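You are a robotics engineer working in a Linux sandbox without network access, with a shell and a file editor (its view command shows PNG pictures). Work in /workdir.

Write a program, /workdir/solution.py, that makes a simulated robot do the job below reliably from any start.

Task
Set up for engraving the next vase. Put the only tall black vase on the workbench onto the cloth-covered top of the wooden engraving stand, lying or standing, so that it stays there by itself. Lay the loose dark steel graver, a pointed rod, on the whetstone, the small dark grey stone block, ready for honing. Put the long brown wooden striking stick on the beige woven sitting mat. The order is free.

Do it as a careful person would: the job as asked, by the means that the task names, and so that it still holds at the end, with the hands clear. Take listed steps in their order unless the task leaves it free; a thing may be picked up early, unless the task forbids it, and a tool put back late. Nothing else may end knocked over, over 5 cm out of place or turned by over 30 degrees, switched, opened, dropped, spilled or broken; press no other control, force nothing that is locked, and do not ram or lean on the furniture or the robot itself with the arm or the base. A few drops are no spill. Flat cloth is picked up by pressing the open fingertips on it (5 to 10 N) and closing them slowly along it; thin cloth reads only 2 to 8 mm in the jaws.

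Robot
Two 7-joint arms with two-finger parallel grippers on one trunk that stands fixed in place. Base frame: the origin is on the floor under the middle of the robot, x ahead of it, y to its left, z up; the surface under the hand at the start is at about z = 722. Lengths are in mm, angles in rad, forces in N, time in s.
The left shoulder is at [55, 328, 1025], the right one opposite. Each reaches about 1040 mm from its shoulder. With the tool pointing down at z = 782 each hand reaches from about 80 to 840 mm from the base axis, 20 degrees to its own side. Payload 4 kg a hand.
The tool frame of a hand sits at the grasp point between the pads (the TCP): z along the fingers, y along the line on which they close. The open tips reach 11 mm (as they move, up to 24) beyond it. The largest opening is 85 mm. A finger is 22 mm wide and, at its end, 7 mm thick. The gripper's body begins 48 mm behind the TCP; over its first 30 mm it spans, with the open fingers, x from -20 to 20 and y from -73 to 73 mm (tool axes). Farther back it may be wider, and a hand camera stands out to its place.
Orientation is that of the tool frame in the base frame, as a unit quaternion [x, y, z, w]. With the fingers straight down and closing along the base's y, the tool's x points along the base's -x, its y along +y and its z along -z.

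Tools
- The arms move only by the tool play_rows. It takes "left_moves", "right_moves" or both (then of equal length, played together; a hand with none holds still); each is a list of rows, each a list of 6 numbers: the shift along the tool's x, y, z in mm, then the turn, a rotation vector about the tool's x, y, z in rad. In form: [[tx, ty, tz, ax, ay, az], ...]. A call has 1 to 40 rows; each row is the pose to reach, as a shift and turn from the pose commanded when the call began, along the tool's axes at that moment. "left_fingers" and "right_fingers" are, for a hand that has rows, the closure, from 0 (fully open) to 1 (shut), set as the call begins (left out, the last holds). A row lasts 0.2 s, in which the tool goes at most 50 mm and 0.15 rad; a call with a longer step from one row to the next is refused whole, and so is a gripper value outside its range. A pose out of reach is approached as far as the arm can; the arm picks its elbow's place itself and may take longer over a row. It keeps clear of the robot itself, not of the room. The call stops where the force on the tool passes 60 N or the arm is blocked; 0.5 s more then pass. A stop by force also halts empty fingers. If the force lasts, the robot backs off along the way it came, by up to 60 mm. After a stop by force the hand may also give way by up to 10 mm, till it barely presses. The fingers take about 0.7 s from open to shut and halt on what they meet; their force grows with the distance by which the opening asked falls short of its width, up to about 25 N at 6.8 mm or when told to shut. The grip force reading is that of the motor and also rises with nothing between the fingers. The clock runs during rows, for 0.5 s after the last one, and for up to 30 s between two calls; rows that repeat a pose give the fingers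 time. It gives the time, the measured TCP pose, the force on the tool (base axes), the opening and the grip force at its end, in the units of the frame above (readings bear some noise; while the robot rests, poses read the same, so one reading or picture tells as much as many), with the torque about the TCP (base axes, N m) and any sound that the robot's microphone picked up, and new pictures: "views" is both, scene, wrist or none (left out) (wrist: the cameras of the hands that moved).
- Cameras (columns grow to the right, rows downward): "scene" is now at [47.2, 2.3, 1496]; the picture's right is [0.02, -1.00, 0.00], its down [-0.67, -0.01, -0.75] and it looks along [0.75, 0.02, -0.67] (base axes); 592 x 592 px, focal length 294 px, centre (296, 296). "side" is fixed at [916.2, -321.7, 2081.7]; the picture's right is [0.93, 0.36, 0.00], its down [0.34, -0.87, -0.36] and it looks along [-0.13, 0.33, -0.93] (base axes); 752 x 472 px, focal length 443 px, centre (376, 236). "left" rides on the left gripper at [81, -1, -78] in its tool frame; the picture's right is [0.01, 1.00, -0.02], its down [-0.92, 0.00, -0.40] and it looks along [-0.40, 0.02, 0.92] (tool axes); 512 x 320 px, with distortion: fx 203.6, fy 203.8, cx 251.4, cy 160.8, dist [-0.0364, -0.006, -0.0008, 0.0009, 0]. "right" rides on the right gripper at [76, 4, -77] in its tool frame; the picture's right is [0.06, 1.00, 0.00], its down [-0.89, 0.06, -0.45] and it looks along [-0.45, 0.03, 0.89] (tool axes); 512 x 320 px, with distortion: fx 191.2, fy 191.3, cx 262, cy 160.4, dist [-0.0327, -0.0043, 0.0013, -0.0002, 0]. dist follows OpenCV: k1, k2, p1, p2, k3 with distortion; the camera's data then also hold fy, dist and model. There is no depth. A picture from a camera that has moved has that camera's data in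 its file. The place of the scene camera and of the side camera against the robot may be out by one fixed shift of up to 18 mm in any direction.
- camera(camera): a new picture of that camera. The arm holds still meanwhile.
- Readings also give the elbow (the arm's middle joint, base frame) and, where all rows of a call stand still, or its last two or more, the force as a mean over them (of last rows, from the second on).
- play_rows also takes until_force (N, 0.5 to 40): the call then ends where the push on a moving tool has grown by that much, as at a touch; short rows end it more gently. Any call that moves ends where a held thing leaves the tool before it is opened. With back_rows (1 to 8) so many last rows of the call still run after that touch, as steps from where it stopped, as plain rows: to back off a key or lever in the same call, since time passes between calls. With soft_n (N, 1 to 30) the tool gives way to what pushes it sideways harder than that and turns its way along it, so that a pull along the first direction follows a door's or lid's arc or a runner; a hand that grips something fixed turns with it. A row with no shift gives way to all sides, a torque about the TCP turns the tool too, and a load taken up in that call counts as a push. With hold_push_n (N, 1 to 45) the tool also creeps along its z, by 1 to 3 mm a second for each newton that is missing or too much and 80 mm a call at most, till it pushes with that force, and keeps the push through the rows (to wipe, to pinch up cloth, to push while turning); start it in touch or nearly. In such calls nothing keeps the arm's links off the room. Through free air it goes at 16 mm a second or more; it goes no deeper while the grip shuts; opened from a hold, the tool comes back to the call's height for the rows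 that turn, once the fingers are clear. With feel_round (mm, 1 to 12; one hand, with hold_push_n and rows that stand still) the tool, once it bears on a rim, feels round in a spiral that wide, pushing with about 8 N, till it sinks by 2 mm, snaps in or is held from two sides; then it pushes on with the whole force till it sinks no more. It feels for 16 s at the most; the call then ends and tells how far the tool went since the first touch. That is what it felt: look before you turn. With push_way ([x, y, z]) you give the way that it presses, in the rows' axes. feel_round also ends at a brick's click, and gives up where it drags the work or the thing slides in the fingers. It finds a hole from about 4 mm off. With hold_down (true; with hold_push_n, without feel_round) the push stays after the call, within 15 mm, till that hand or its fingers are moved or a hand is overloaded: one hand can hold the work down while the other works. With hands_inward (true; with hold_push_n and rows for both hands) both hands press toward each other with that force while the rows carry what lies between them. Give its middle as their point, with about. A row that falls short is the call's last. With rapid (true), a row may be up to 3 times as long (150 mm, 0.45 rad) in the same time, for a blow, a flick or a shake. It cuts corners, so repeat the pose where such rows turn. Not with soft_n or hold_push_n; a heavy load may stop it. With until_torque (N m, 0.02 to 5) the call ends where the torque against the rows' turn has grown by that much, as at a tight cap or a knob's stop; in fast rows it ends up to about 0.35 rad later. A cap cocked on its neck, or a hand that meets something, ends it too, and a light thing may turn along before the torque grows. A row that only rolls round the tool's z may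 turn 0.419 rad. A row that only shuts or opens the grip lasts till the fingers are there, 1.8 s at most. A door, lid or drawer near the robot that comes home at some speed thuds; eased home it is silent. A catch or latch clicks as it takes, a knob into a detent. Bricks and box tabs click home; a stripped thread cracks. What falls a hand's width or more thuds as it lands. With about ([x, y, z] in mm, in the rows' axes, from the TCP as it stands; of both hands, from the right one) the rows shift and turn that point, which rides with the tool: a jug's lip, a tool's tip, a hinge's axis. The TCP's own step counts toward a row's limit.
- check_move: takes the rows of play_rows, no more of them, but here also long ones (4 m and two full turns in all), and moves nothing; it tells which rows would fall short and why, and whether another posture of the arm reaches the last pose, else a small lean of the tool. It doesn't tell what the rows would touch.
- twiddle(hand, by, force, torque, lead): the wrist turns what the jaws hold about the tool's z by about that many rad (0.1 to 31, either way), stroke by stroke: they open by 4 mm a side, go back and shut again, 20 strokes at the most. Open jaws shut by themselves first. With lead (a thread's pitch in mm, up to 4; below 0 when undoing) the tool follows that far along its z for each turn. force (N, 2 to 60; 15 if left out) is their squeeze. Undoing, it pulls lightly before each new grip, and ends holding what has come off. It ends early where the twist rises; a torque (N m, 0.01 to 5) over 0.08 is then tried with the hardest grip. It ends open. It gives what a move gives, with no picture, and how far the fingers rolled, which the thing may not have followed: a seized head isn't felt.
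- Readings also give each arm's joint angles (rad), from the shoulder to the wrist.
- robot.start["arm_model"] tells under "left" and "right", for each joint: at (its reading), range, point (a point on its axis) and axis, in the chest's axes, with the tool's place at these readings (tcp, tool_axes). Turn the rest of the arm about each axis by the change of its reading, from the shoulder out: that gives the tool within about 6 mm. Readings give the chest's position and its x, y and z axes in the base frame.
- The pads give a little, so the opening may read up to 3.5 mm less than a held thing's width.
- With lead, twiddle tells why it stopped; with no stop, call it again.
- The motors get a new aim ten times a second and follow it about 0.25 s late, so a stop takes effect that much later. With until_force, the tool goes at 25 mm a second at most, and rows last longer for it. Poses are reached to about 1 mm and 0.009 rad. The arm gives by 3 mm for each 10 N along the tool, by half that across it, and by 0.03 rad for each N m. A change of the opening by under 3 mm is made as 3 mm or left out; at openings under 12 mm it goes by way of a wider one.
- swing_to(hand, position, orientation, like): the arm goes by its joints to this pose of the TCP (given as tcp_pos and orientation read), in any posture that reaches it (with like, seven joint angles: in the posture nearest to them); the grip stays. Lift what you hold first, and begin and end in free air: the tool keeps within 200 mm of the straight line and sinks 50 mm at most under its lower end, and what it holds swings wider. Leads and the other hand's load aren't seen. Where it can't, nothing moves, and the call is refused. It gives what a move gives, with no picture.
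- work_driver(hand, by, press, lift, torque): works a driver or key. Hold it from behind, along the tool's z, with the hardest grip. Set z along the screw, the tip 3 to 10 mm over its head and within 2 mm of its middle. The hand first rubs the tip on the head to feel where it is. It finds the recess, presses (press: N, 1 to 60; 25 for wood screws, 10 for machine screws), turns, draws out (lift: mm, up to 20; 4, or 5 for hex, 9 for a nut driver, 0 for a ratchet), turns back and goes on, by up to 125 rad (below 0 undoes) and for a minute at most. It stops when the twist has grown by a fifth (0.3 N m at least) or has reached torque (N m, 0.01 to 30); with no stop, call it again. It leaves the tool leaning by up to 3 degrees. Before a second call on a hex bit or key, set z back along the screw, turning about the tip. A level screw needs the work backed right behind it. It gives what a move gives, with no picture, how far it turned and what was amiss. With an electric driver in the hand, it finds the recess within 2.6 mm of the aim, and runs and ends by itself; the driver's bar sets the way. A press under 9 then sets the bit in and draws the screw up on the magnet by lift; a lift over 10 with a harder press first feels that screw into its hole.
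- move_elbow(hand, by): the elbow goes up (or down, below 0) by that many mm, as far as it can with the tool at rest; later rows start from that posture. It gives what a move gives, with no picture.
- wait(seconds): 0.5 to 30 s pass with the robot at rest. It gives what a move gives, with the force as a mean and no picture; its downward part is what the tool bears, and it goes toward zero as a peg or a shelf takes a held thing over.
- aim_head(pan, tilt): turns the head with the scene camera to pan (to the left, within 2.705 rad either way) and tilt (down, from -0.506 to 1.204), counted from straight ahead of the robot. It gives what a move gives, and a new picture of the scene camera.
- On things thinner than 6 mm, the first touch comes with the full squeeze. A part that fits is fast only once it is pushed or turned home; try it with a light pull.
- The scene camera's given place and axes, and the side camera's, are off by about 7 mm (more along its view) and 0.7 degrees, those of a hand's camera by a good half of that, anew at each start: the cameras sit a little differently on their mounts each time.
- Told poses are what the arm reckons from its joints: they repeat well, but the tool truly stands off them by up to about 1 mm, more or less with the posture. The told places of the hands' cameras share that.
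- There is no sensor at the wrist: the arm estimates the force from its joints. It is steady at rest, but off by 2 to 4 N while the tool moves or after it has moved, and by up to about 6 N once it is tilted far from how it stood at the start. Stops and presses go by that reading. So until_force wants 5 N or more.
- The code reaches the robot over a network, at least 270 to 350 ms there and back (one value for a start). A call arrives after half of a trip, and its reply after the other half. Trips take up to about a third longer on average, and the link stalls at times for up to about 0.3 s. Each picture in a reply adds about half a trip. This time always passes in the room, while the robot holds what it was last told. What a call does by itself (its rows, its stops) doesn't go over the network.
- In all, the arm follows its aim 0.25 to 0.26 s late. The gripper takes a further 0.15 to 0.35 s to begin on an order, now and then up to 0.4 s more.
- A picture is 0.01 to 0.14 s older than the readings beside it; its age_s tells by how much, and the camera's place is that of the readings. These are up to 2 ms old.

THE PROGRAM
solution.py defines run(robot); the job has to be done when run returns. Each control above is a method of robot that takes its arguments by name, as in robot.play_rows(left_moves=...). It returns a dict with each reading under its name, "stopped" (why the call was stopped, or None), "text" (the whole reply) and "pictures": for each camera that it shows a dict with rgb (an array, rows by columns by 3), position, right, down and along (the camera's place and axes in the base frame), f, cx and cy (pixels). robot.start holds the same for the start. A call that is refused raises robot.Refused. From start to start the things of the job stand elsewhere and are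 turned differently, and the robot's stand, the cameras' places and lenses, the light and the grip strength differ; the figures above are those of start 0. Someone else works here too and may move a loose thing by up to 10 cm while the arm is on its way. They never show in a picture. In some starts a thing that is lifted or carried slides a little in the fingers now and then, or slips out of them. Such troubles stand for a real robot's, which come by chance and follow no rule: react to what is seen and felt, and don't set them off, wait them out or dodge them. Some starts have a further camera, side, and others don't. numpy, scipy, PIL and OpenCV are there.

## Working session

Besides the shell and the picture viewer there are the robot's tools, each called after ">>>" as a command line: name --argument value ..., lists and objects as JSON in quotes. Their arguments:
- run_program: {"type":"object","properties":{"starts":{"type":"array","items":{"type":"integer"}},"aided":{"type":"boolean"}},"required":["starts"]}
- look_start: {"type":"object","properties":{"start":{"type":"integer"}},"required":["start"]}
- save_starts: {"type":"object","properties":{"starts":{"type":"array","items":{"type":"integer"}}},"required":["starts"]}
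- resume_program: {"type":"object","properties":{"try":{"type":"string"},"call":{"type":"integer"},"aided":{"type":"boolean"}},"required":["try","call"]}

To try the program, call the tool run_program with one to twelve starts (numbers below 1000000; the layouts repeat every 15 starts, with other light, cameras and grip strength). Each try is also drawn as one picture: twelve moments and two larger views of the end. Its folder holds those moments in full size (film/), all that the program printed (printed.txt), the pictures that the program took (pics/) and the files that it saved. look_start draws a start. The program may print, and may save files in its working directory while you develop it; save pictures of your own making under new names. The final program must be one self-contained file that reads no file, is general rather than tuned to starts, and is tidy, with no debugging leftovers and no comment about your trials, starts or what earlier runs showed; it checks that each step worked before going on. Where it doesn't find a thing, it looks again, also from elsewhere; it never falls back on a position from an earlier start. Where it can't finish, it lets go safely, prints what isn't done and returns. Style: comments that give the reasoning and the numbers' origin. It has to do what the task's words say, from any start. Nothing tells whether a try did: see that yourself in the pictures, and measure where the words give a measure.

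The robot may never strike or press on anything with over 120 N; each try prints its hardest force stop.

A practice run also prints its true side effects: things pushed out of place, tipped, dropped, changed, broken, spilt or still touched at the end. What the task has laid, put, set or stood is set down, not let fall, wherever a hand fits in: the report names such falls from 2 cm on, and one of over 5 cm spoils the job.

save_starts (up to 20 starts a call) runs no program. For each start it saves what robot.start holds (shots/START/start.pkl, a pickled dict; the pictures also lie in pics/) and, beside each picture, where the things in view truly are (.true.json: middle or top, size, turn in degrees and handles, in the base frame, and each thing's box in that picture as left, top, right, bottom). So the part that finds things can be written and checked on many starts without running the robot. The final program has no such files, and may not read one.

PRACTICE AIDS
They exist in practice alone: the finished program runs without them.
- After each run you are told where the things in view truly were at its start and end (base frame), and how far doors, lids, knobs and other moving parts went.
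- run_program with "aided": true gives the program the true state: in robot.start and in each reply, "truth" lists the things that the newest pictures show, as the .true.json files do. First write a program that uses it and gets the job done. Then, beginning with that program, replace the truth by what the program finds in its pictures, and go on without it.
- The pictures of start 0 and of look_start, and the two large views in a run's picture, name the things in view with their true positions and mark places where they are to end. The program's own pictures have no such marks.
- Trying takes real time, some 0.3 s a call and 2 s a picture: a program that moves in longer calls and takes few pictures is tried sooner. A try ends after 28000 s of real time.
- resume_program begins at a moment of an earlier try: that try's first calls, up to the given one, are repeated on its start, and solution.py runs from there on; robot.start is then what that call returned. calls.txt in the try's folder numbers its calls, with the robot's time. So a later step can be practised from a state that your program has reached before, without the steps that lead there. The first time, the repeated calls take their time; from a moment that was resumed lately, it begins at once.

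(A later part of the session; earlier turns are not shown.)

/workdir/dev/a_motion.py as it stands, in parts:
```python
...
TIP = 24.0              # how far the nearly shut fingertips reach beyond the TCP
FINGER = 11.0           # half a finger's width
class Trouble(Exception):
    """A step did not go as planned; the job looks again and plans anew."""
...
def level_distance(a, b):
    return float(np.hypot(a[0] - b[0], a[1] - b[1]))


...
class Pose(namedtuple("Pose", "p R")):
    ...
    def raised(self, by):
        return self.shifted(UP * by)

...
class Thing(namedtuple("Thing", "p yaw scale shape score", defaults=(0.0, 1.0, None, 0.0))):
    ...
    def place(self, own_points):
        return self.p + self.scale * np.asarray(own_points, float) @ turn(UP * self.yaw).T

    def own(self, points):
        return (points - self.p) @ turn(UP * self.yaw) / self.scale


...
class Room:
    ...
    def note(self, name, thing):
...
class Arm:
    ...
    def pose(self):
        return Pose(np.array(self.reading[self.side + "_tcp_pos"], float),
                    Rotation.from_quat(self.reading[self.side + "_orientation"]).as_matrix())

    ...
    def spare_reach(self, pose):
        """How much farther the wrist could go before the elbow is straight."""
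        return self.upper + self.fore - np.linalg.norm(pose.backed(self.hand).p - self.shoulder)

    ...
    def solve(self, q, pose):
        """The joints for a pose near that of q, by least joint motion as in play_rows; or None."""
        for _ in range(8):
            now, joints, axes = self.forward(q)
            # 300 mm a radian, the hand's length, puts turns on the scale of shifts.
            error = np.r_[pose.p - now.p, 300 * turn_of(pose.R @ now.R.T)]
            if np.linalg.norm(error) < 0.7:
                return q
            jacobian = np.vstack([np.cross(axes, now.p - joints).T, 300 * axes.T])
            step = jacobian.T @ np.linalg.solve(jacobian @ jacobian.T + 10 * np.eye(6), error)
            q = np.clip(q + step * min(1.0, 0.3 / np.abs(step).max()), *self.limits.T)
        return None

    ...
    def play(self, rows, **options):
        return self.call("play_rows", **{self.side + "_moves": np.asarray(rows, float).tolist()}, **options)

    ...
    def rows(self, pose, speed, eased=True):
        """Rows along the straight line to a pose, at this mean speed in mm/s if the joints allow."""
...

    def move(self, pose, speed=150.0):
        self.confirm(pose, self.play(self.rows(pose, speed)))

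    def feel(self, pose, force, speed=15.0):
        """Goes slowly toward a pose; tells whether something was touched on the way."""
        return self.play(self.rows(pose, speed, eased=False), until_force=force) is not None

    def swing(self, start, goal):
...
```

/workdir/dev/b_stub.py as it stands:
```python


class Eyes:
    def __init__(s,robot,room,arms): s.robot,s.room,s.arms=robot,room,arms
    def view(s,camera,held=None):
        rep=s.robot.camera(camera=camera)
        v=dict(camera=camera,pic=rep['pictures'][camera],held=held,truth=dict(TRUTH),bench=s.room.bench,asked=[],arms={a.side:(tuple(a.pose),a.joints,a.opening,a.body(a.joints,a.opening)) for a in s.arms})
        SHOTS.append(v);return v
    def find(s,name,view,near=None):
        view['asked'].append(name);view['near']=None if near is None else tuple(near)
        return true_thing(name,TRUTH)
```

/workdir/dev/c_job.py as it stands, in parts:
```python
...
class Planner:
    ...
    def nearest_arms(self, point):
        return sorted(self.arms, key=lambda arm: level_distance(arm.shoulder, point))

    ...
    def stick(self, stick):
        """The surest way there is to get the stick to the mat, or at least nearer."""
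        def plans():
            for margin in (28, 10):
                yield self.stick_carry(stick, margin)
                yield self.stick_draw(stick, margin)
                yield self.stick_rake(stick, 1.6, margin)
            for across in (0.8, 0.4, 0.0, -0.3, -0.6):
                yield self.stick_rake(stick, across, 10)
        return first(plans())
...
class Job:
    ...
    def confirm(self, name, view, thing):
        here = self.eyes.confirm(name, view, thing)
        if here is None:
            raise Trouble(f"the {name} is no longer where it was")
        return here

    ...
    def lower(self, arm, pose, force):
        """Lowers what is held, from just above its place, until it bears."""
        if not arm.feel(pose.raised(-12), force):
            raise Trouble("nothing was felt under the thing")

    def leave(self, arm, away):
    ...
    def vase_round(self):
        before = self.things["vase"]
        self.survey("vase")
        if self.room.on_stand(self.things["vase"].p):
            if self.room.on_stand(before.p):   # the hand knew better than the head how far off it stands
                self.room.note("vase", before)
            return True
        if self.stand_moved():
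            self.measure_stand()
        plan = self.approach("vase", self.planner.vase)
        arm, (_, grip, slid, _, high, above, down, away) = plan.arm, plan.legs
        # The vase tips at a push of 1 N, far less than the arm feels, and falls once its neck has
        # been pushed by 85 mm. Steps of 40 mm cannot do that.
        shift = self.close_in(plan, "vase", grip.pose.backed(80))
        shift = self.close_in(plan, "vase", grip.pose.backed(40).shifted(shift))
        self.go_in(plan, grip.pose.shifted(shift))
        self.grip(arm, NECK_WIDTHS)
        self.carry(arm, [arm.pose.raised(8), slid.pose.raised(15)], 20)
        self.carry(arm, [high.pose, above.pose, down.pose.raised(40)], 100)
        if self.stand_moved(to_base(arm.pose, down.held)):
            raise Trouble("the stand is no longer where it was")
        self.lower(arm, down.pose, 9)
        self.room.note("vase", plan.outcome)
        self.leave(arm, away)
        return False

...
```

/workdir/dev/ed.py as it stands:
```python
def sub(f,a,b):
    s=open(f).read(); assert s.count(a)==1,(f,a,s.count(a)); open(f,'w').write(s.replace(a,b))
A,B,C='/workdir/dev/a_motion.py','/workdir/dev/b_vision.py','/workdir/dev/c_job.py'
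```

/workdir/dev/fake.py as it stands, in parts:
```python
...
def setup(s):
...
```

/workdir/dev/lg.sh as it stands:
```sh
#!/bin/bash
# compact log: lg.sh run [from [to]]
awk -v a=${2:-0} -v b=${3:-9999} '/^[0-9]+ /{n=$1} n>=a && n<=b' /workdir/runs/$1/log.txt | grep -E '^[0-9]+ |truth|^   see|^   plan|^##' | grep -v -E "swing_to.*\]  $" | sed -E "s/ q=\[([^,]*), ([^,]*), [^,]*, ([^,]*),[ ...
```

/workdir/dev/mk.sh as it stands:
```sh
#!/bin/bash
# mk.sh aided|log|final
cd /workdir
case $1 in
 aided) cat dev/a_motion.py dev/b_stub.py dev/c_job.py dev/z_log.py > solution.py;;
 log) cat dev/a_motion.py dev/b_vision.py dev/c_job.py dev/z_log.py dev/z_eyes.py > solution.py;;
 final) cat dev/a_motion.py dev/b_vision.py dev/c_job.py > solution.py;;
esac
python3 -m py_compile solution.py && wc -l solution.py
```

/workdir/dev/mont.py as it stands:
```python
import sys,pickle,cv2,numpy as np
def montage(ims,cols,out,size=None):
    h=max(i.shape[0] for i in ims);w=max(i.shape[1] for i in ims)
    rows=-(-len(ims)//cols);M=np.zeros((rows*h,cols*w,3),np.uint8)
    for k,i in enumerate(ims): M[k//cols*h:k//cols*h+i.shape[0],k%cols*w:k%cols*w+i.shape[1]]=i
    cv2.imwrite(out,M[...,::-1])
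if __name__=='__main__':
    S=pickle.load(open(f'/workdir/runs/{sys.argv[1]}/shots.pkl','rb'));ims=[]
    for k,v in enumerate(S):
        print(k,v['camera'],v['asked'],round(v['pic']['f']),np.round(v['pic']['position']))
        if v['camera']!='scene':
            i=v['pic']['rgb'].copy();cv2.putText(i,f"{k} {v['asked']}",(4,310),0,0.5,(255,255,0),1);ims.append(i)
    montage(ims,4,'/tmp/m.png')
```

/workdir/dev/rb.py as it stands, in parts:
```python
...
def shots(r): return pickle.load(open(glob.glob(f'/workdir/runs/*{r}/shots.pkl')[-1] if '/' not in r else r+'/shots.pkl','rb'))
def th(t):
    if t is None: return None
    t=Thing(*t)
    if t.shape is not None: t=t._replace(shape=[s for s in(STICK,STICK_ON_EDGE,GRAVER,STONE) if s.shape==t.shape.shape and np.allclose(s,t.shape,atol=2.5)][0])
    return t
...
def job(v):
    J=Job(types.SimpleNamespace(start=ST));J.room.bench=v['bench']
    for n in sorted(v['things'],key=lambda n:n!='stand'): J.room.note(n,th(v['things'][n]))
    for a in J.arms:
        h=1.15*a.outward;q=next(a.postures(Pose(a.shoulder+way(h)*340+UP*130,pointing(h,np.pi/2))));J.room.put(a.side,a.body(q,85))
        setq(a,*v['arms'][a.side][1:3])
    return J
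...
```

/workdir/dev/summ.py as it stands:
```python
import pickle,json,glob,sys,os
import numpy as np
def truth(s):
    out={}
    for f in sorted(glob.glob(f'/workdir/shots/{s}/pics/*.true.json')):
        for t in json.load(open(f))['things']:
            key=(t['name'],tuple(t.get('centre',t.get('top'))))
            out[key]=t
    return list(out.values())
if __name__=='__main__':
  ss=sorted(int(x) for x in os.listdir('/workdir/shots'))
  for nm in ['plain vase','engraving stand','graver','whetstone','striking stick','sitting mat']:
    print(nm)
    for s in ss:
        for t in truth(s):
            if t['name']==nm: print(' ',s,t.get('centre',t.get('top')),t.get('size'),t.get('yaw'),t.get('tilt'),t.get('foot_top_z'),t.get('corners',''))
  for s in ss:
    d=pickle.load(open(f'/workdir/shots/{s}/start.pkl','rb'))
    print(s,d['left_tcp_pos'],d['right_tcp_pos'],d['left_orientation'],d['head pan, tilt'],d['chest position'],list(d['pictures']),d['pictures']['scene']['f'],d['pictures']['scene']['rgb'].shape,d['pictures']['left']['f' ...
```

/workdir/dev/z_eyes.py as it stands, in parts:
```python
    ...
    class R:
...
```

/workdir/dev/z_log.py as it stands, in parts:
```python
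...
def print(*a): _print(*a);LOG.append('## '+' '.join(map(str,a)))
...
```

```bash
cd /workdir && for r in runs/017_* runs/016_*; do grep -B1 -E "until_force': (5|7)\}" $r/log.txt | grep -E "^[0-9]+ t" | sed -E 's/q=\[[^]]*\]//; s/play_rows//; s/\(.* hand.*//' | cut -c1-150; done | awk '{printf "%s\n",$0}' | grep -B1 -E "until_force" | grep -v "^--" | grep -v "w=0.0" | head -90
```

```text
139 t=319.5  right {} p=[613.7, 172.4, 815.9] F=[1.0, 0.2, -3.9] w=39.6   
140 t=324.6  right {'until_force': 7} p=[614.7, 172.7, 760.7] F=[0.2, 2.4, -2.1] w=39.6  stopped in row 22 
178 t=401.0  right {} p=[638.3, -296.4, 778.9] F=[1.2, 1.0, -0.1] w=10.8   
179 t=403.4  right {'until_force': 5} p=[639.5, -296.5, 764.0] F=[-0.9, 1.1, 2.5] w=10.8  stopped in row 8 
102 t=256.1  right {} p=[595.6, -176.4, 806.8] F=[-0.2, 1.2, -4.1] w=45.1   
103 t=261.4  right {'until_force': 7} p=[596.3, -175.6, 746.7] F=[1.7, 1.2, -2.9] w=45.1  stopped in row 23 
138 t=336.6  right {} p=[426.9, -571.5, 770.5] F=[0.6, -1.3, 0.7] w=10.9   
139 t=339.1  right {'until_force': 5} p=[428.3, -571.5, 754.9] F=[-0.3, 0.9, 0.1] w=10.9  stopped in row 8 
121 t=280.3  left {} p=[593.6, 244.8, 819.1] F=[-1.6, -3.4, -1.8] w=40.6   
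122 t=285.2  left {'until_force': 7} p=[594.1, 245.3, 764.5] F=[-1.6, -2.2, 0.6] w=40.6  stopped in row 21 
160 t=364.8  right {} p=[699.6, -206.8, 783.7] F=[-0.9, -0.3, 0.1] w=10.9   
161 t=367.3  right {'until_force': 5} p=[699.5, -206.8, 768.3] F=[0.0, -0.3, 0.6] w=10.9  stopped in row 8 
182 t=447.9  right {} p=[621.6, 74.0, 821.6] F=[0.2, -1.2, -4.8] w=35.1   
183 t=453.5  right {'until_force': 7} p=[623.0, 73.9, 760.7] F=[0.4, -0.6, -3.9] w=35.1  stopped in row 24 
214 t=526.1  right {} p=[659.3, -328.7, 785.3] F=[0.4, 0.1, -0.9] w=10.7   
215 t=528.5  right {'until_force': 5} p=[659.7, -328.2, 770.7] F=[0.6, -0.5, 0.8] w=10.7  stopped in row 7 
157 t=389.1  left {} p=[581.5, 140.9, 813.0] F=[0.0, -1.1, -5.0] w=39.1   
158 t=394.3  left {'until_force': 7} p=[580.6, 141.5, 757.3] F=[1.4, -1.6, -2.4] w=39.1  stopped in row 22 
200 t=486.3  right {} p=[630.6, -315.9, 780.2] F=[-1.4, 0.1, 1.1] w=10.8   
201 t=488.6  right {'until_force': 5} p=[631.6, -316.1, 765.8] F=[-0.8, -1.6, 1.3] w=10.8  stopped in row 7 
180 t=417.8  right {} p=[614.6, 75.2, 823.3] F=[-0.7, 1.0, -1.5] w=42.5   
181 t=422.9  right {'until_force': 7} p=[615.4, 75.3, 768.4] F=[-0.1, 3.1, 0.3] w=42.5  stopped in row 21 
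219 t=503.6  right {} p=[689.3, -396.6, 786.8] F=[-1.3, 1.8, 2.5] w=10.9   
220 t=505.7  right {'until_force': 5} p=[690.8, -396.7, 775.1] F=[-0.9, 1.9, 3.5] w=10.9  stopped in row 6 
124 t=290.4  left {} p=[775.4, -17.1, 764.6] F=[-1.4, -1.1, -2.5] w=42.1   
125 t=292.9  left {'until_force': 7} p=[775.5, -17.8, 750.1] F=[-2.0, -0.3, 0.7] w=42.1  stopped in row 9 
150 t=353.3  right {} p=[562.7, 169.9, 808.0] F=[-2.0, 0.2, -1.1] w=40.8   
151 t=359.0  right {'until_force': 7} p=[565.2, 169.9, 747.4] F=[-1.4, 1.9, 0.6] w=40.8  stopped in row 24 
189 t=438.9  right {} p=[429.5, -315.0, 773.2] F=[-0.4, 1.0, 0.2] w=10.9   
190 t=441.3  right {'until_force': 5} p=[431.6, -314.4, 756.7] F=[0.0, -0.7, -0.1] w=10.9  stopped in row 8 
123 t=282.5  right {} p=[597.2, 88.6, 824.9] F=[-0.8, 1.3, -2.6] w=45.7   
124 t=288.0  right {'until_force': 7} p=[599.0, 88.5, 766.0] F=[0.0, 2.3, -1.2] w=45.4  stopped in row 23 
160 t=365.3  right {} p=[668.6, -272.3, 786.2] F=[-0.7, -1.0, -1.4] w=10.8   
161 t=367.7  right {'until_force': 5} p=[668.1, -271.9, 771.6] F=[-1.1, -0.5, 0.0] w=10.8  stopped in row 8 
135 t=314.1  right {} p=[590.5, 145.1, 801.9] F=[-0.6, 0.9, -5.8] w=44.4   
136 t=319.5  right {'until_force': 7} p=[591.9, 145.1, 742.1] F=[1.5, -1.9, -2.5] w=44.4  stopped in row 23 
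174 t=395.5  right {} p=[659.5, -362.6, 769.1] F=[-2.1, 0.1, -3.3] w=10.8   
175 t=397.9  right {'until_force': 5} p=[660.8, -363.4, 752.8] F=[-1.4, 0.8, -3.5] w=10.8  stopped in row 8 
114 t=278.7  right {} p=[611.9, -189.6, 820.1] F=[-1.3, 1.6, -2.0] w=43.6   
115 t=283.4  right {'until_force': 7} p=[611.7, -189.3, 774.1] F=[-0.7, 2.2, -3.8] w=43.6  stopped in row 19 
153 t=363.3  right {} p=[705.9, -617.6, 780.3] F=[2.1, -0.1, -0.5] w=10.9   
154 t=365.8  right {'until_force': 5} p=[706.5, -617.6, 765.1] F=[0.7, -0.6, 0.5] w=10.9  stopped in row 8 
127 t=306.2  right {} p=[769.5, -94.9, 757.7] F=[0.5, -0.2, -2.3] w=31.2   
128 t=308.9  right {'until_force': 7} p=[770.4, -95.6, 739.4] F=[-0.3, -1.0, -1.3] w=31.2  stopped in row 10 
147 t=353.2  right {} p=[617.7, 222.6, 806.3] F=[-0.5, -1.9, -0.8] w=43.5   
148 t=358.8  right {'until_force': 7} p=[616.9, 223.6, 745.0] F=[-0.1, -2.1, -1.3] w=43.5  stopped in row 24 
184 t=435.4  right {} p=[716.3, -236.4, 770.3] F=[-0.1, -0.3, 0.3] w=10.8   
185 t=437.8  right {'until_force': 5} p=[716.3, -236.6, 753.9] F=[0.9, -0.3, -0.1] w=10.8  stopped in row 8 
123 t=282.1  right {} p=[622.9, 231.3, 823.2] F=[0.8, 2.5, -3.2] w=44.8   
124 t=287.4  right {'until_force': 7} p=[623.1, 230.2, 767.3] F=[2.1, 2.0, 0.6] w=44.5  stopped in row 22 
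163 t=370.4  right {} p=[708.4, -247.6, 785.8] F=[0.5, 1.1, -0.8] w=10.9   
164 t=372.9  right {'until_force': 5} p=[708.6, -248.6, 768.3] F=[-0.4, 0.9, 2.0] w=10.9  stopped in row 8 
133 t=320.1  left {} p=[575.8, 380.7, 823.1] F=[-0.5, 0.6, -2.3] w=42.0   
134 t=325.7  left {'until_force': 7} p=[576.4, 380.3, 762.5] F=[-1.1, 2.0, -1.7] w=42.0  stopped in row 24 
170 t=405.1  right {} p=[723.1, -70.5, 788.4] F=[1.5, 2.3, -1.6] w=10.8   
171 t=407.6  right {'until_force': 5} p=[724.2, -70.2, 772.6] F=[2.1, 2.0, 1.5] w=10.8  stopped in row 8 
124 t=287.6  right {} p=[766.5, -6.5, 764.5] F=[1.9, -0.3, -3.8] w=41.2   
125 t=290.3  right {'until_force': 7} p=[767.1, -6.2, 748.6] F=[0.7, -1.7, -1.0] w=41.2  stopped in row 9 
147 t=340.7  right {} p=[577.1, 260.8, 808.8] F=[1.8, 1.3, -5.4] w=39.7   
148 t=346.2  right {'until_force': 7} p=[578.5, 259.9, 748.3] F=[1.8, 1.0, -4.4] w=39.7  stopped in row 24 
186 t=427.9  right {} p=[678.6, -140.4, 771.9] F=[0.3, 0.0, -1.0] w=10.8   
187 t=430.5  right {'until_force': 5} p=[679.6, -140.3, 755.1] F=[0.1, 0.7, 0.2] w=10.8  stopped in row 9 
211 t=468.9  right {} p=[605.4, 168.4, 814.7] F=[-1.4, -1.4, -5.6] w=39.6   
212 t=473.5  right {'until_force': 7} p=[605.5, 168.0, 766.1] F=[-1.1, -0.8, -4.5] w=39.6  stopped in row 19 
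250 t=552.0  right {} p=[637.9, -297.9, 778.3] F=[1.4, 0.1, -0.3] w=10.8   
251 t=554.4  right {'until_force': 5} p=[638.1, -298.4, 763.2] F=[0.1, -0.9, 1.9] w=10.8  stopped in row 8 
139 t=353.2  right {} p=[596.3, -180.5, 807.5] F=[0.7, 0.5, -2.9] w=45.1   
140 t=358.4  right {'until_force': 7} p=[595.8, -180.3, 750.7] F=[0.9, 1.5, -0.1] w=45.1  stopped in row 22 
174 t=430.9  right {} p=[428.1, -574.1, 771.2] F=[0.9, 1.0, -0.5] w=10.8   
175 t=433.6  right {'until_force': 5} p=[427.4, -574.4, 754.8] F=[0.9, 0.3, 0.8] w=10.8  stopped in row 8 
116 t=274.5  left {} p=[590.5, 249.5, 820.0] F=[-1.4, -1.8, -0.9] w=40.5   
117 t=280.0  left {'until_force': 7} p=[590.2, 250.8, 760.1] F=[-1.5, -1.9, -0.4] w=40.5  stopped in row 23 
155 t=364.6  right {} p=[700.5, -208.3, 783.6] F=[-0.4, -0.6, -1.1] w=10.9   
156 t=367.1  right {'until_force': 5} p=[700.9, -208.6, 768.5] F=[-0.3, 0.9, 0.9] w=10.9  stopped in row 9 
155 t=369.5  right {} p=[822.2, -218.2, 771.1] F=[3.1, -1.0, -2.1] w=33.5   
156 t=372.4  right {'until_force': 7} p=[823.6, -218.3, 751.2] F=[4.5, -0.2, 1.0] w=33.5  stopped in row 10 
177 t=422.7  right {} p=[616.7, 72.6, 820.9] F=[-0.7, -1.6, -2.1] w=33.5   
178 t=428.3  right {'until_force': 7} p=[616.7, 72.7, 760.1] F=[-2.2, -2.3, 1.2] w=33.5  stopped in row 24 
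210 t=496.6  right {} p=[659.4, -327.7, 782.9] F=[1.6, 0.2, -0.2] w=10.8   
211 t=499.3  right {'until_force': 5} p=[659.1, -327.7, 767.6] F=[2.2, 0.3, -0.8] w=10.8  stopped in row 9 
154 t=361.0  right {} p=[768.6, -95.8, 757.2] F=[-1.0, 0.0, -2.0] w=31.1   
155 t=363.8  right {'until_force': 7} p=[769.5, -96.1, 740.0] F=[-1.5, -0.8, -0.4] w=31.1  stopped in row 10 
177 t=408.9  right {} p=[612.8, 219.9, 807.5] F=[-2.5, 1.0, -1.6] w=43.6   
178 t=414.4  right {'until_force': 7} p=[612.1, 217.5, 749.1] F=[-2.1, 1.3, -1.7] w=43.6  stopped in row 23 
214 t=488.7  right {} p=[717.0, -234.5, 768.7] F=[-3.1, 1.3, -1.3] w=10.8   
215 t=491.1  right {'until_force': 5} p=[717.9, -234.8, 753.4] F=[-2.5, -0.8, 1.3] w=10.8  stopped in row 7 
126 t=296.4  right {} p=[623.2, 229.1, 823.1] F=[-0.9, 0.6, -2.7] w=44.3   
127 t=301.7  right {'until_force': 7} p=[623.4, 227.7, 767.2] F=[-1.0, 0.6, -0.7] w=44.3  stopped in row 22 
167 t=386.5  right {} p=[710.0, -248.8, 785.7] F=[1.3, 0.5, -1.1] w=10.8   
168 t=389.1  right {'until_force': 5} p=[709.3, -248.5, 768.8] F=[1.5, 0.2, 0.0] w=10.8  stopped in row 9 
```

```bash
cd /workdir && dev/lg.sh 017_start104 122 200 | cut -c1-170 | head -70; grep -i -E "stick" runs/017_start104/*.txt | grep -v "^runs/017_start104/log" | head
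```

```text
122 cam right
   see #23 right stick 150 p=[1092 -169 727] yaw=104 k=0.99 s=0.79/0.42
   plan stick None
## Setback: no arm can get at the stick.
125 cam scene
   see #24 scene mat all p=[643 86 727] yaw=-5 k=1.00 s=0.80/0.55
   see #24 scene stick all p=[1075 -164 727] yaw=103 k=0.99 s=0.82/0.55
128 wait {'seconds': 0.5}
129 cam right
   see #25 right stick 150 p=[1092 -169 727] yaw=104 k=0.99 s=0.79/0.42
   plan stick None
## Setback: no arm can get at the stick.
132 cam scene
   see #26 scene mat all p=[643 86 727] yaw=-5 k=1.00 s=0.80/0.55
   see #26 scene stick all p=[1075 -163 727] yaw=103 k=0.99 s=0.82/0.55
135 wait {'seconds': 0.5}
136 cam right
   see #27 right stick 150 p=[1092 -170 727] yaw=104 k=0.99 s=0.79/0.42
   plan stick ('right' 'rake' [80.0 29.0 46.0])
138 t=331.2 right f1.0 p=[1008.2 -108.8 838.4] F=[1.1 -0.1 -0.5] w=0.0 el=0.756  
139 wait {'seconds': 0.5}
140 cam right
   see #28 right stick 150 p=[1090 -170 727] yaw=104 k=1.00 s=0.69/0.42
   plan stick ('right' 'rake' [51.0 29.0 46.0])
142 t=344.6 right {uf8} p=[1050.0 -128.3 793.7] F=[2.2 0.9 -1.4] w=0.0 el=0.278  
143 wait {'seconds': 0.5}
144 cam right
   see #29 right stick 10 p=[1087 -164 727] yaw=104 k=1.03 s=0.65/0.25
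   see #29 right stick 150 p=[1087 -164 727] yaw=104 k=1.03 s=0.65/0.80
145 t=349.5 right {uf5} p=[1050.3 -127.7 780.5] F=[3.7 -0.3 2.6] w=0.0 el=0.208 TOUCH r9
146 t=358.4 right {'hold_push_n': 10} p=[1001.7 -138.1 754.8] F=[10.7 1.0 8.5] w=0.0 el=0.719  
147 t=362.3 right p=[982.1 -141.3 783.3] F=[3.9 0.9 -1.5] w=0.0 el=0.906  
148 wait {'seconds': 1.0}
149 t=366.3 right p=[987.8 -141.5 799.9] F=[1.8 -0.2 -1.3] w=0.0 el=0.894  
150 t=369.4 right p=[954.8 -147.5 839.7] F=[3.2 0.0 -0.8] w=0.0 el=1.124  
151 wait {'seconds': 0.5}
152 cam right
   see #30 right stick 150 p=[1063 -178 727] yaw=83 k=0.98 edge s=0.74/0.42
   plan stick ('right' 'rake' [-115.0 -10.0 64.0])
154 wait {'seconds': 0.5}
155 cam right
   see #31 right stick 150 p=[1063 -157 727] yaw=83 k=0.98 edge s=0.79/0.42
   plan stick ('right' 'rake' [-115.0 -10.0 64.0])
157 t=386.2 right {uf8} p=[1057.6 -270.2 810.6] F=[1.4 -1.9 0.4] w=0.0 el=0.194  
158 wait {'seconds': 0.5}
159 cam right
   see #32 right stick 10 p=[1063 -144 727] yaw=83 k=0.99 edge s=0.77/0.25
   see #32 right stick 150 p=[1064 -131 727] yaw=83 k=0.99 edge s=0.78/0.92
160 t=392.3 right {uf5} p=[1058.6 -270.7 789.1] F=[0.8 -0.4 3.0] w=0.0 el=0.051 TOUCH r15
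161 t=401.2 right {'hold_push_n': 10} p=[863.1 -281.8 778.2] F=[9.0 0.2 10.0] w=0.0 el=1.508  
162 t=403.6 right p=[846.1 -282.9 812.9] F=[2.3 0.7 -1.7] w=0.0 el=1.59  
163 wait {'seconds': 1.0}
164 t=406.9 right p=[849.6 -283.0 825.7] F=[2.0 0.8 -1.7] w=0.0 el=1.588  
165 t=409.0 right p=[818.9 -284.3 871.4] F=[2.7 -0.2 -1.0] w=0.0 el=1.716  
166 wait {'seconds': 0.5}
167 cam right
   see #33 right stick 150 p=[957 -212 727] yaw=19 k=1.00 edge s=0.82/0.42
   plan stick ('right' 'carry' [-14.0 -0.0 33.0])
170 t=419.1 right f0.11 p=[910.6 -228.0 850.2] F=[1.9 0.1 -2.6] w=75.1 el=0.885  
171 wait {'seconds': 0.5}
172 cam right
   see #34 right stick 150 p=[948 -214 727] yaw=20 k=1.05 edge s=0.83/0.42
   plan stick ('right' 'carry' [-14.0 0.0 31.0])
174 t=427.8 right {uf8} p=[934.7 -218.5 757.4] F=[0.7 0.3 1.3] w=75.1 el=0.719  
175 wait {'seconds': 0.5}
176 cam right
   see #35 right stick 10 p=[950 -214 727] yaw=20 k=1.04 edge s=0.83/0.25
   see #35 right stick 150 p=[950 -214 727] yaw=20 k=1.04 edge s=0.83/0.98
177 t=432.0 right f1.0 p=[935.3 -218.9 759.4] F=[2.2 0.2 2.3] w=35.1 el=0.719  
178 t=433.3 right p=[934.9 -218.8 759.4] F=[4.2 0.9 1.9] w=35.1 el=0.723  
runs/017_start104/printed.txt:Setback: no arm can get at the stick.
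runs/017_start104/printed.txt:Setback: no arm can get at the stick.
runs/017_start104/printed.txt:Setback: no arm can get at the stick.
runs/017_start104/printed.txt:Setback: no arm can get at the stick.
runs/017_start104/printed.txt:Vase, stick and graver are in their places.
```

```bash
cd /workdir && cat > /tmp/d.py <<'E'
exec(open('/workdir/dev/fake.py').read().split("if __name__")[0])
for s in range(15):
    J=setup(s);T=J.things;st=T['stick'];o=[]
    a=J.planner.nearest_arms(st.p)[0]
    pts=st.place(np.column_stack([np.linspace(-136,136,30),np.zeros(30),np.zeros(30)]))
    d=min(level_distance(p,b.shoulder) for p in pts for b in J.arms)
    print(s,'stick',st.p.round()[:2],'yaw %.0f'%np.degrees(st.yaw),'sh %.0f near %.0f base %.0f'%(level_distance(st.p,a.shoulder),d,np.hypot(*st.p[:2])),'in mat',T['mat'].own(st.p).round()[:2],'| mat',T['mat'].p.round()[:2],'%.0f'%np.degrees(T['mat'].yaw),'| vase',T['vase'].p.round()[:2],T['mat'].own(T['vase'].p).round()[:2],'| grav',T['mat'].own(T['graver'].p).round()[:2],'stone',T['mat'].own(T['stone'].p).round()[:2],'stand',T['mat'].own(T['stand'].p).round()[:2])
E
timeout 300 python3 /tmp/d.py
```

```text
0 stick [1013.  -28.] yaw 328 sh 1000 near 893 base 1013 in mat [ 412. -175.] | mat [604. 154.] -1 | vase [ 804. -320.] [ 208. -470.] | grav [-206.  -79.] stone [  36. -468.] stand [353.  74.]
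1 stick [ 964. -125.] yaw 311 sh 927 near 870 base 972 in mat [ 332. -202.] | mat [641.  92.] -3 | vase [ 827. -388.] [ 207. -471.] | grav [-122. -289.] stone [  71. -487.] stand [352.  73.]
2 stick [1032.  -83.] yaw 334 sh 1003 near 906 base 1035 in mat [ 447. -260.] | mat [590. 185.] -1 | vase [ 790. -289.] [ 208. -470.] | grav [-303. -167.] stone [-150. -504.] stand [353.  74.]
3 stick [1010.  -87.] yaw 52 sh 981 near 871 base 1014 in mat [ 392. -225.] | mat [622. 144.] -1 | vase [ 823. -329.] [ 208. -470.] | grav [-247.  -90.] stone [  49. -416.] stand [352.  73.]
4 stick [1120.  -55.] yaw 226 sh 1095 near 977 base 1121 in mat [ 507. -183.] | mat [614. 132.] -0 | vase [ 819. -340.] [ 209. -470.] | grav [-207. -245.] stone [  49. -496.] stand [353.  74.]
5 stick [1023. -443.] yaw 159 sh 970 near 835 base 1115 in mat [ 399. -251.] | mat [ 634. -177.] -2 | vase [ 825. -655.] [ 209. -471.] | grav [-154. -346.] stone [  88. -437.] stand [353.  73.]
6 stick [1117.   19.] yaw 198 sh 1102 near 974 base 1117 in mat [ 463. -230.] | mat [636. 208.] 5 | vase [ 884. -242.] [ 208. -470.] | grav [-173. -340.] stone [  42. -450.] stand [353.  74.]
7 stick [977. -16.] yaw 222 sh 969 near 840 base 977 in mat [ 307. -270.] | mat [643. 220.] 6 | vase [ 900. -226.] [ 208. -471.] | grav [-272. -131.] stone [  14. -472.] stand [353.  74.]
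8 stick [1019.  108.] yaw 336 sh 984 near 851 base 1025 in mat [ 393. -194.] | mat [626. 303.] -0 | vase [ 833. -167.] [ 208. -470.] | grav [-373. -405.] stone [  48. -411.] stand [353.  74.]
9 stick [1030.  284.] yaw 158 sh 971 near 845 base 1068 in mat [ 416. -162.] | mat [597. 394.] 7 | vase [862. -47.] [ 209. -470.] | grav [-248. -372.] stone [  69. -477.] stand [353.  74.]
10 stick [1037.  116.] yaw 42 sh 1000 near 931 base 1043 in mat [ 420. -202.] | mat [600. 279.] 5 | vase [ 852. -170.] [ 210. -470.] | grav [-288. -195.] stone [  42. -425.] stand [352.  74.]
11 stick [1018.  -96.] yaw 114 sh 986 near 958 base 1023 in mat [ 400. -234.] | mat [630. 157.] -3 | vase [ 816. -322.] [ 209. -469.] | grav [-254.  -82.] stone [  30. -455.] stand [353.  74.]
12 stick [1028. -405.] yaw 230 sh 971 near 894 base 1105 in mat [ 426. -207.] | mat [ 617. -169.] -4 | vase [ 793. -652.] [ 208. -470.] | grav [-301. -124.] stone [-161. -418.] stand [353.  74.]
13 stick [905.  91.] yaw 187 sh 878 near 761 base 910 in mat [ 274. -207.] | mat [610. 267.] 6 | vase [ 869. -178.] [ 209. -471.] | grav [-251. -179.] stone [  38. -481.] stand [353.  74.]
14 stick [1085. -165.] yaw 104 sh 1038 near 1035 base 1097 in mat [ 461. -216.] | mat [644.  89.] -5 | vase [ 812. -398.] [ 208. -471.] | grav [-183. -148.] stone [  51. -416.] stand [353.  73.]
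```

View /workdir/start0/pics/000_scene.png

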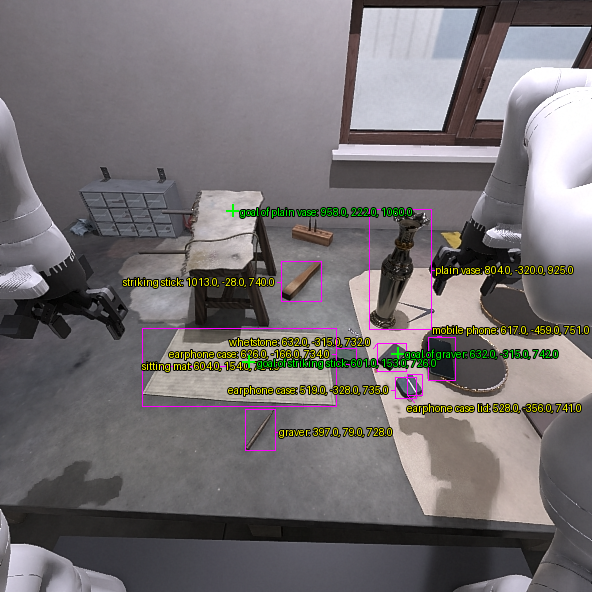

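```bash
cd /workdir/dev && cat > /tmp/e.py <<'E'
import sys; sys.path.insert(0,'/workdir/dev')
from ed import *
sub(A,'''    def move(self, pose, speed=150.0):
        self.confirm(pose, self.play(self.rows(pose, speed)))
''','''    def move(self, pose, speed=150.0):
        empty = not self.holding
        stopped = self.play(self.rows(pose, speed))
        if empty and "left the tool" in (stopped or ""):   # news of a slip that is already known
            stopped = self.play(self.rows(pose, speed))
        self.confirm(pose, stopped)
''')
sub(C,'''        if not arm.feel(pose.raised(-12), force):
            raise Trouble("nothing was felt under the thing")
''','''        # The arm gives, so the aim lies well under the place. A hand that sinks by nearly the
        # stone's 18 mm has missed what was to bear the thing.
        if not arm.feel(pose.raised(-25), force) or arm.pose.p[2] < pose.p[2] - 15:
            raise Trouble("nothing was felt under the thing")
''')
sub(C,'''        self.lower(arm, down.pose, 9)
''','''        self.lower(arm, down.pose, 8)
''')
sub(C,'''            for across in (0.8, 0.4, 0.0, -0.3, -0.6):
''','''            # As far onto its back as the tips reach; its near edge is known to some 5 mm only.
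            for across in np.arange(0.8, -1.35, -0.15):
''')
E
python3 /tmp/e.py && cat > /tmp/t.py <<'E'
exec(open('/workdir/dev/rb.py').read().split("if __name__")[0])
S=shots('017_start104');v=S[19];J=job(v);st=th(v['finds'][0][-1])
for d in (-20,-12,-6,0,4,8,12,16,20):
    s=J.room.note('stick',st._replace(p=st.p+[d,0,0]));t=time.time();p=J.planner.stick(s)
    print(d,p and (p.arm.side,p.kind,s.own(p.legs[2].pose.p+p.legs[2].pose.R@[-FINGER,0,TIP]).round(),round(p.arm.spare_reach(p.legs[2].pose),1)),'%.1fs'%(time.time()-t))
E
timeout 400 python3 /tmp/t.py
```

```text
-20 ('right', 'rake', array([ 50., -10.,  28.]), np.float64(1.4)) 1.9s
-12 ('right', 'rake', array([50., -1., 28.]), np.float64(2.3)) 2.6s
-6 ('right', 'rake', array([80.,  4., 28.]), np.float64(1.4)) 2.9s
0 ('right', 'rake', array([50., 10., 28.]), np.float64(1.6)) 3.5s
4 ('right', 'rake', array([50., 15., 28.]), np.float64(2.1)) 3.7s
8 ('right', 'rake', array([20., 19., 28.]), np.float64(1.1)) 3.7s
12 None 3.9s
16 None 3.8s
20 None 3.8s
```

```bash
cd /workdir && dev/mk.sh log
```

```text
1518 solution.py
```

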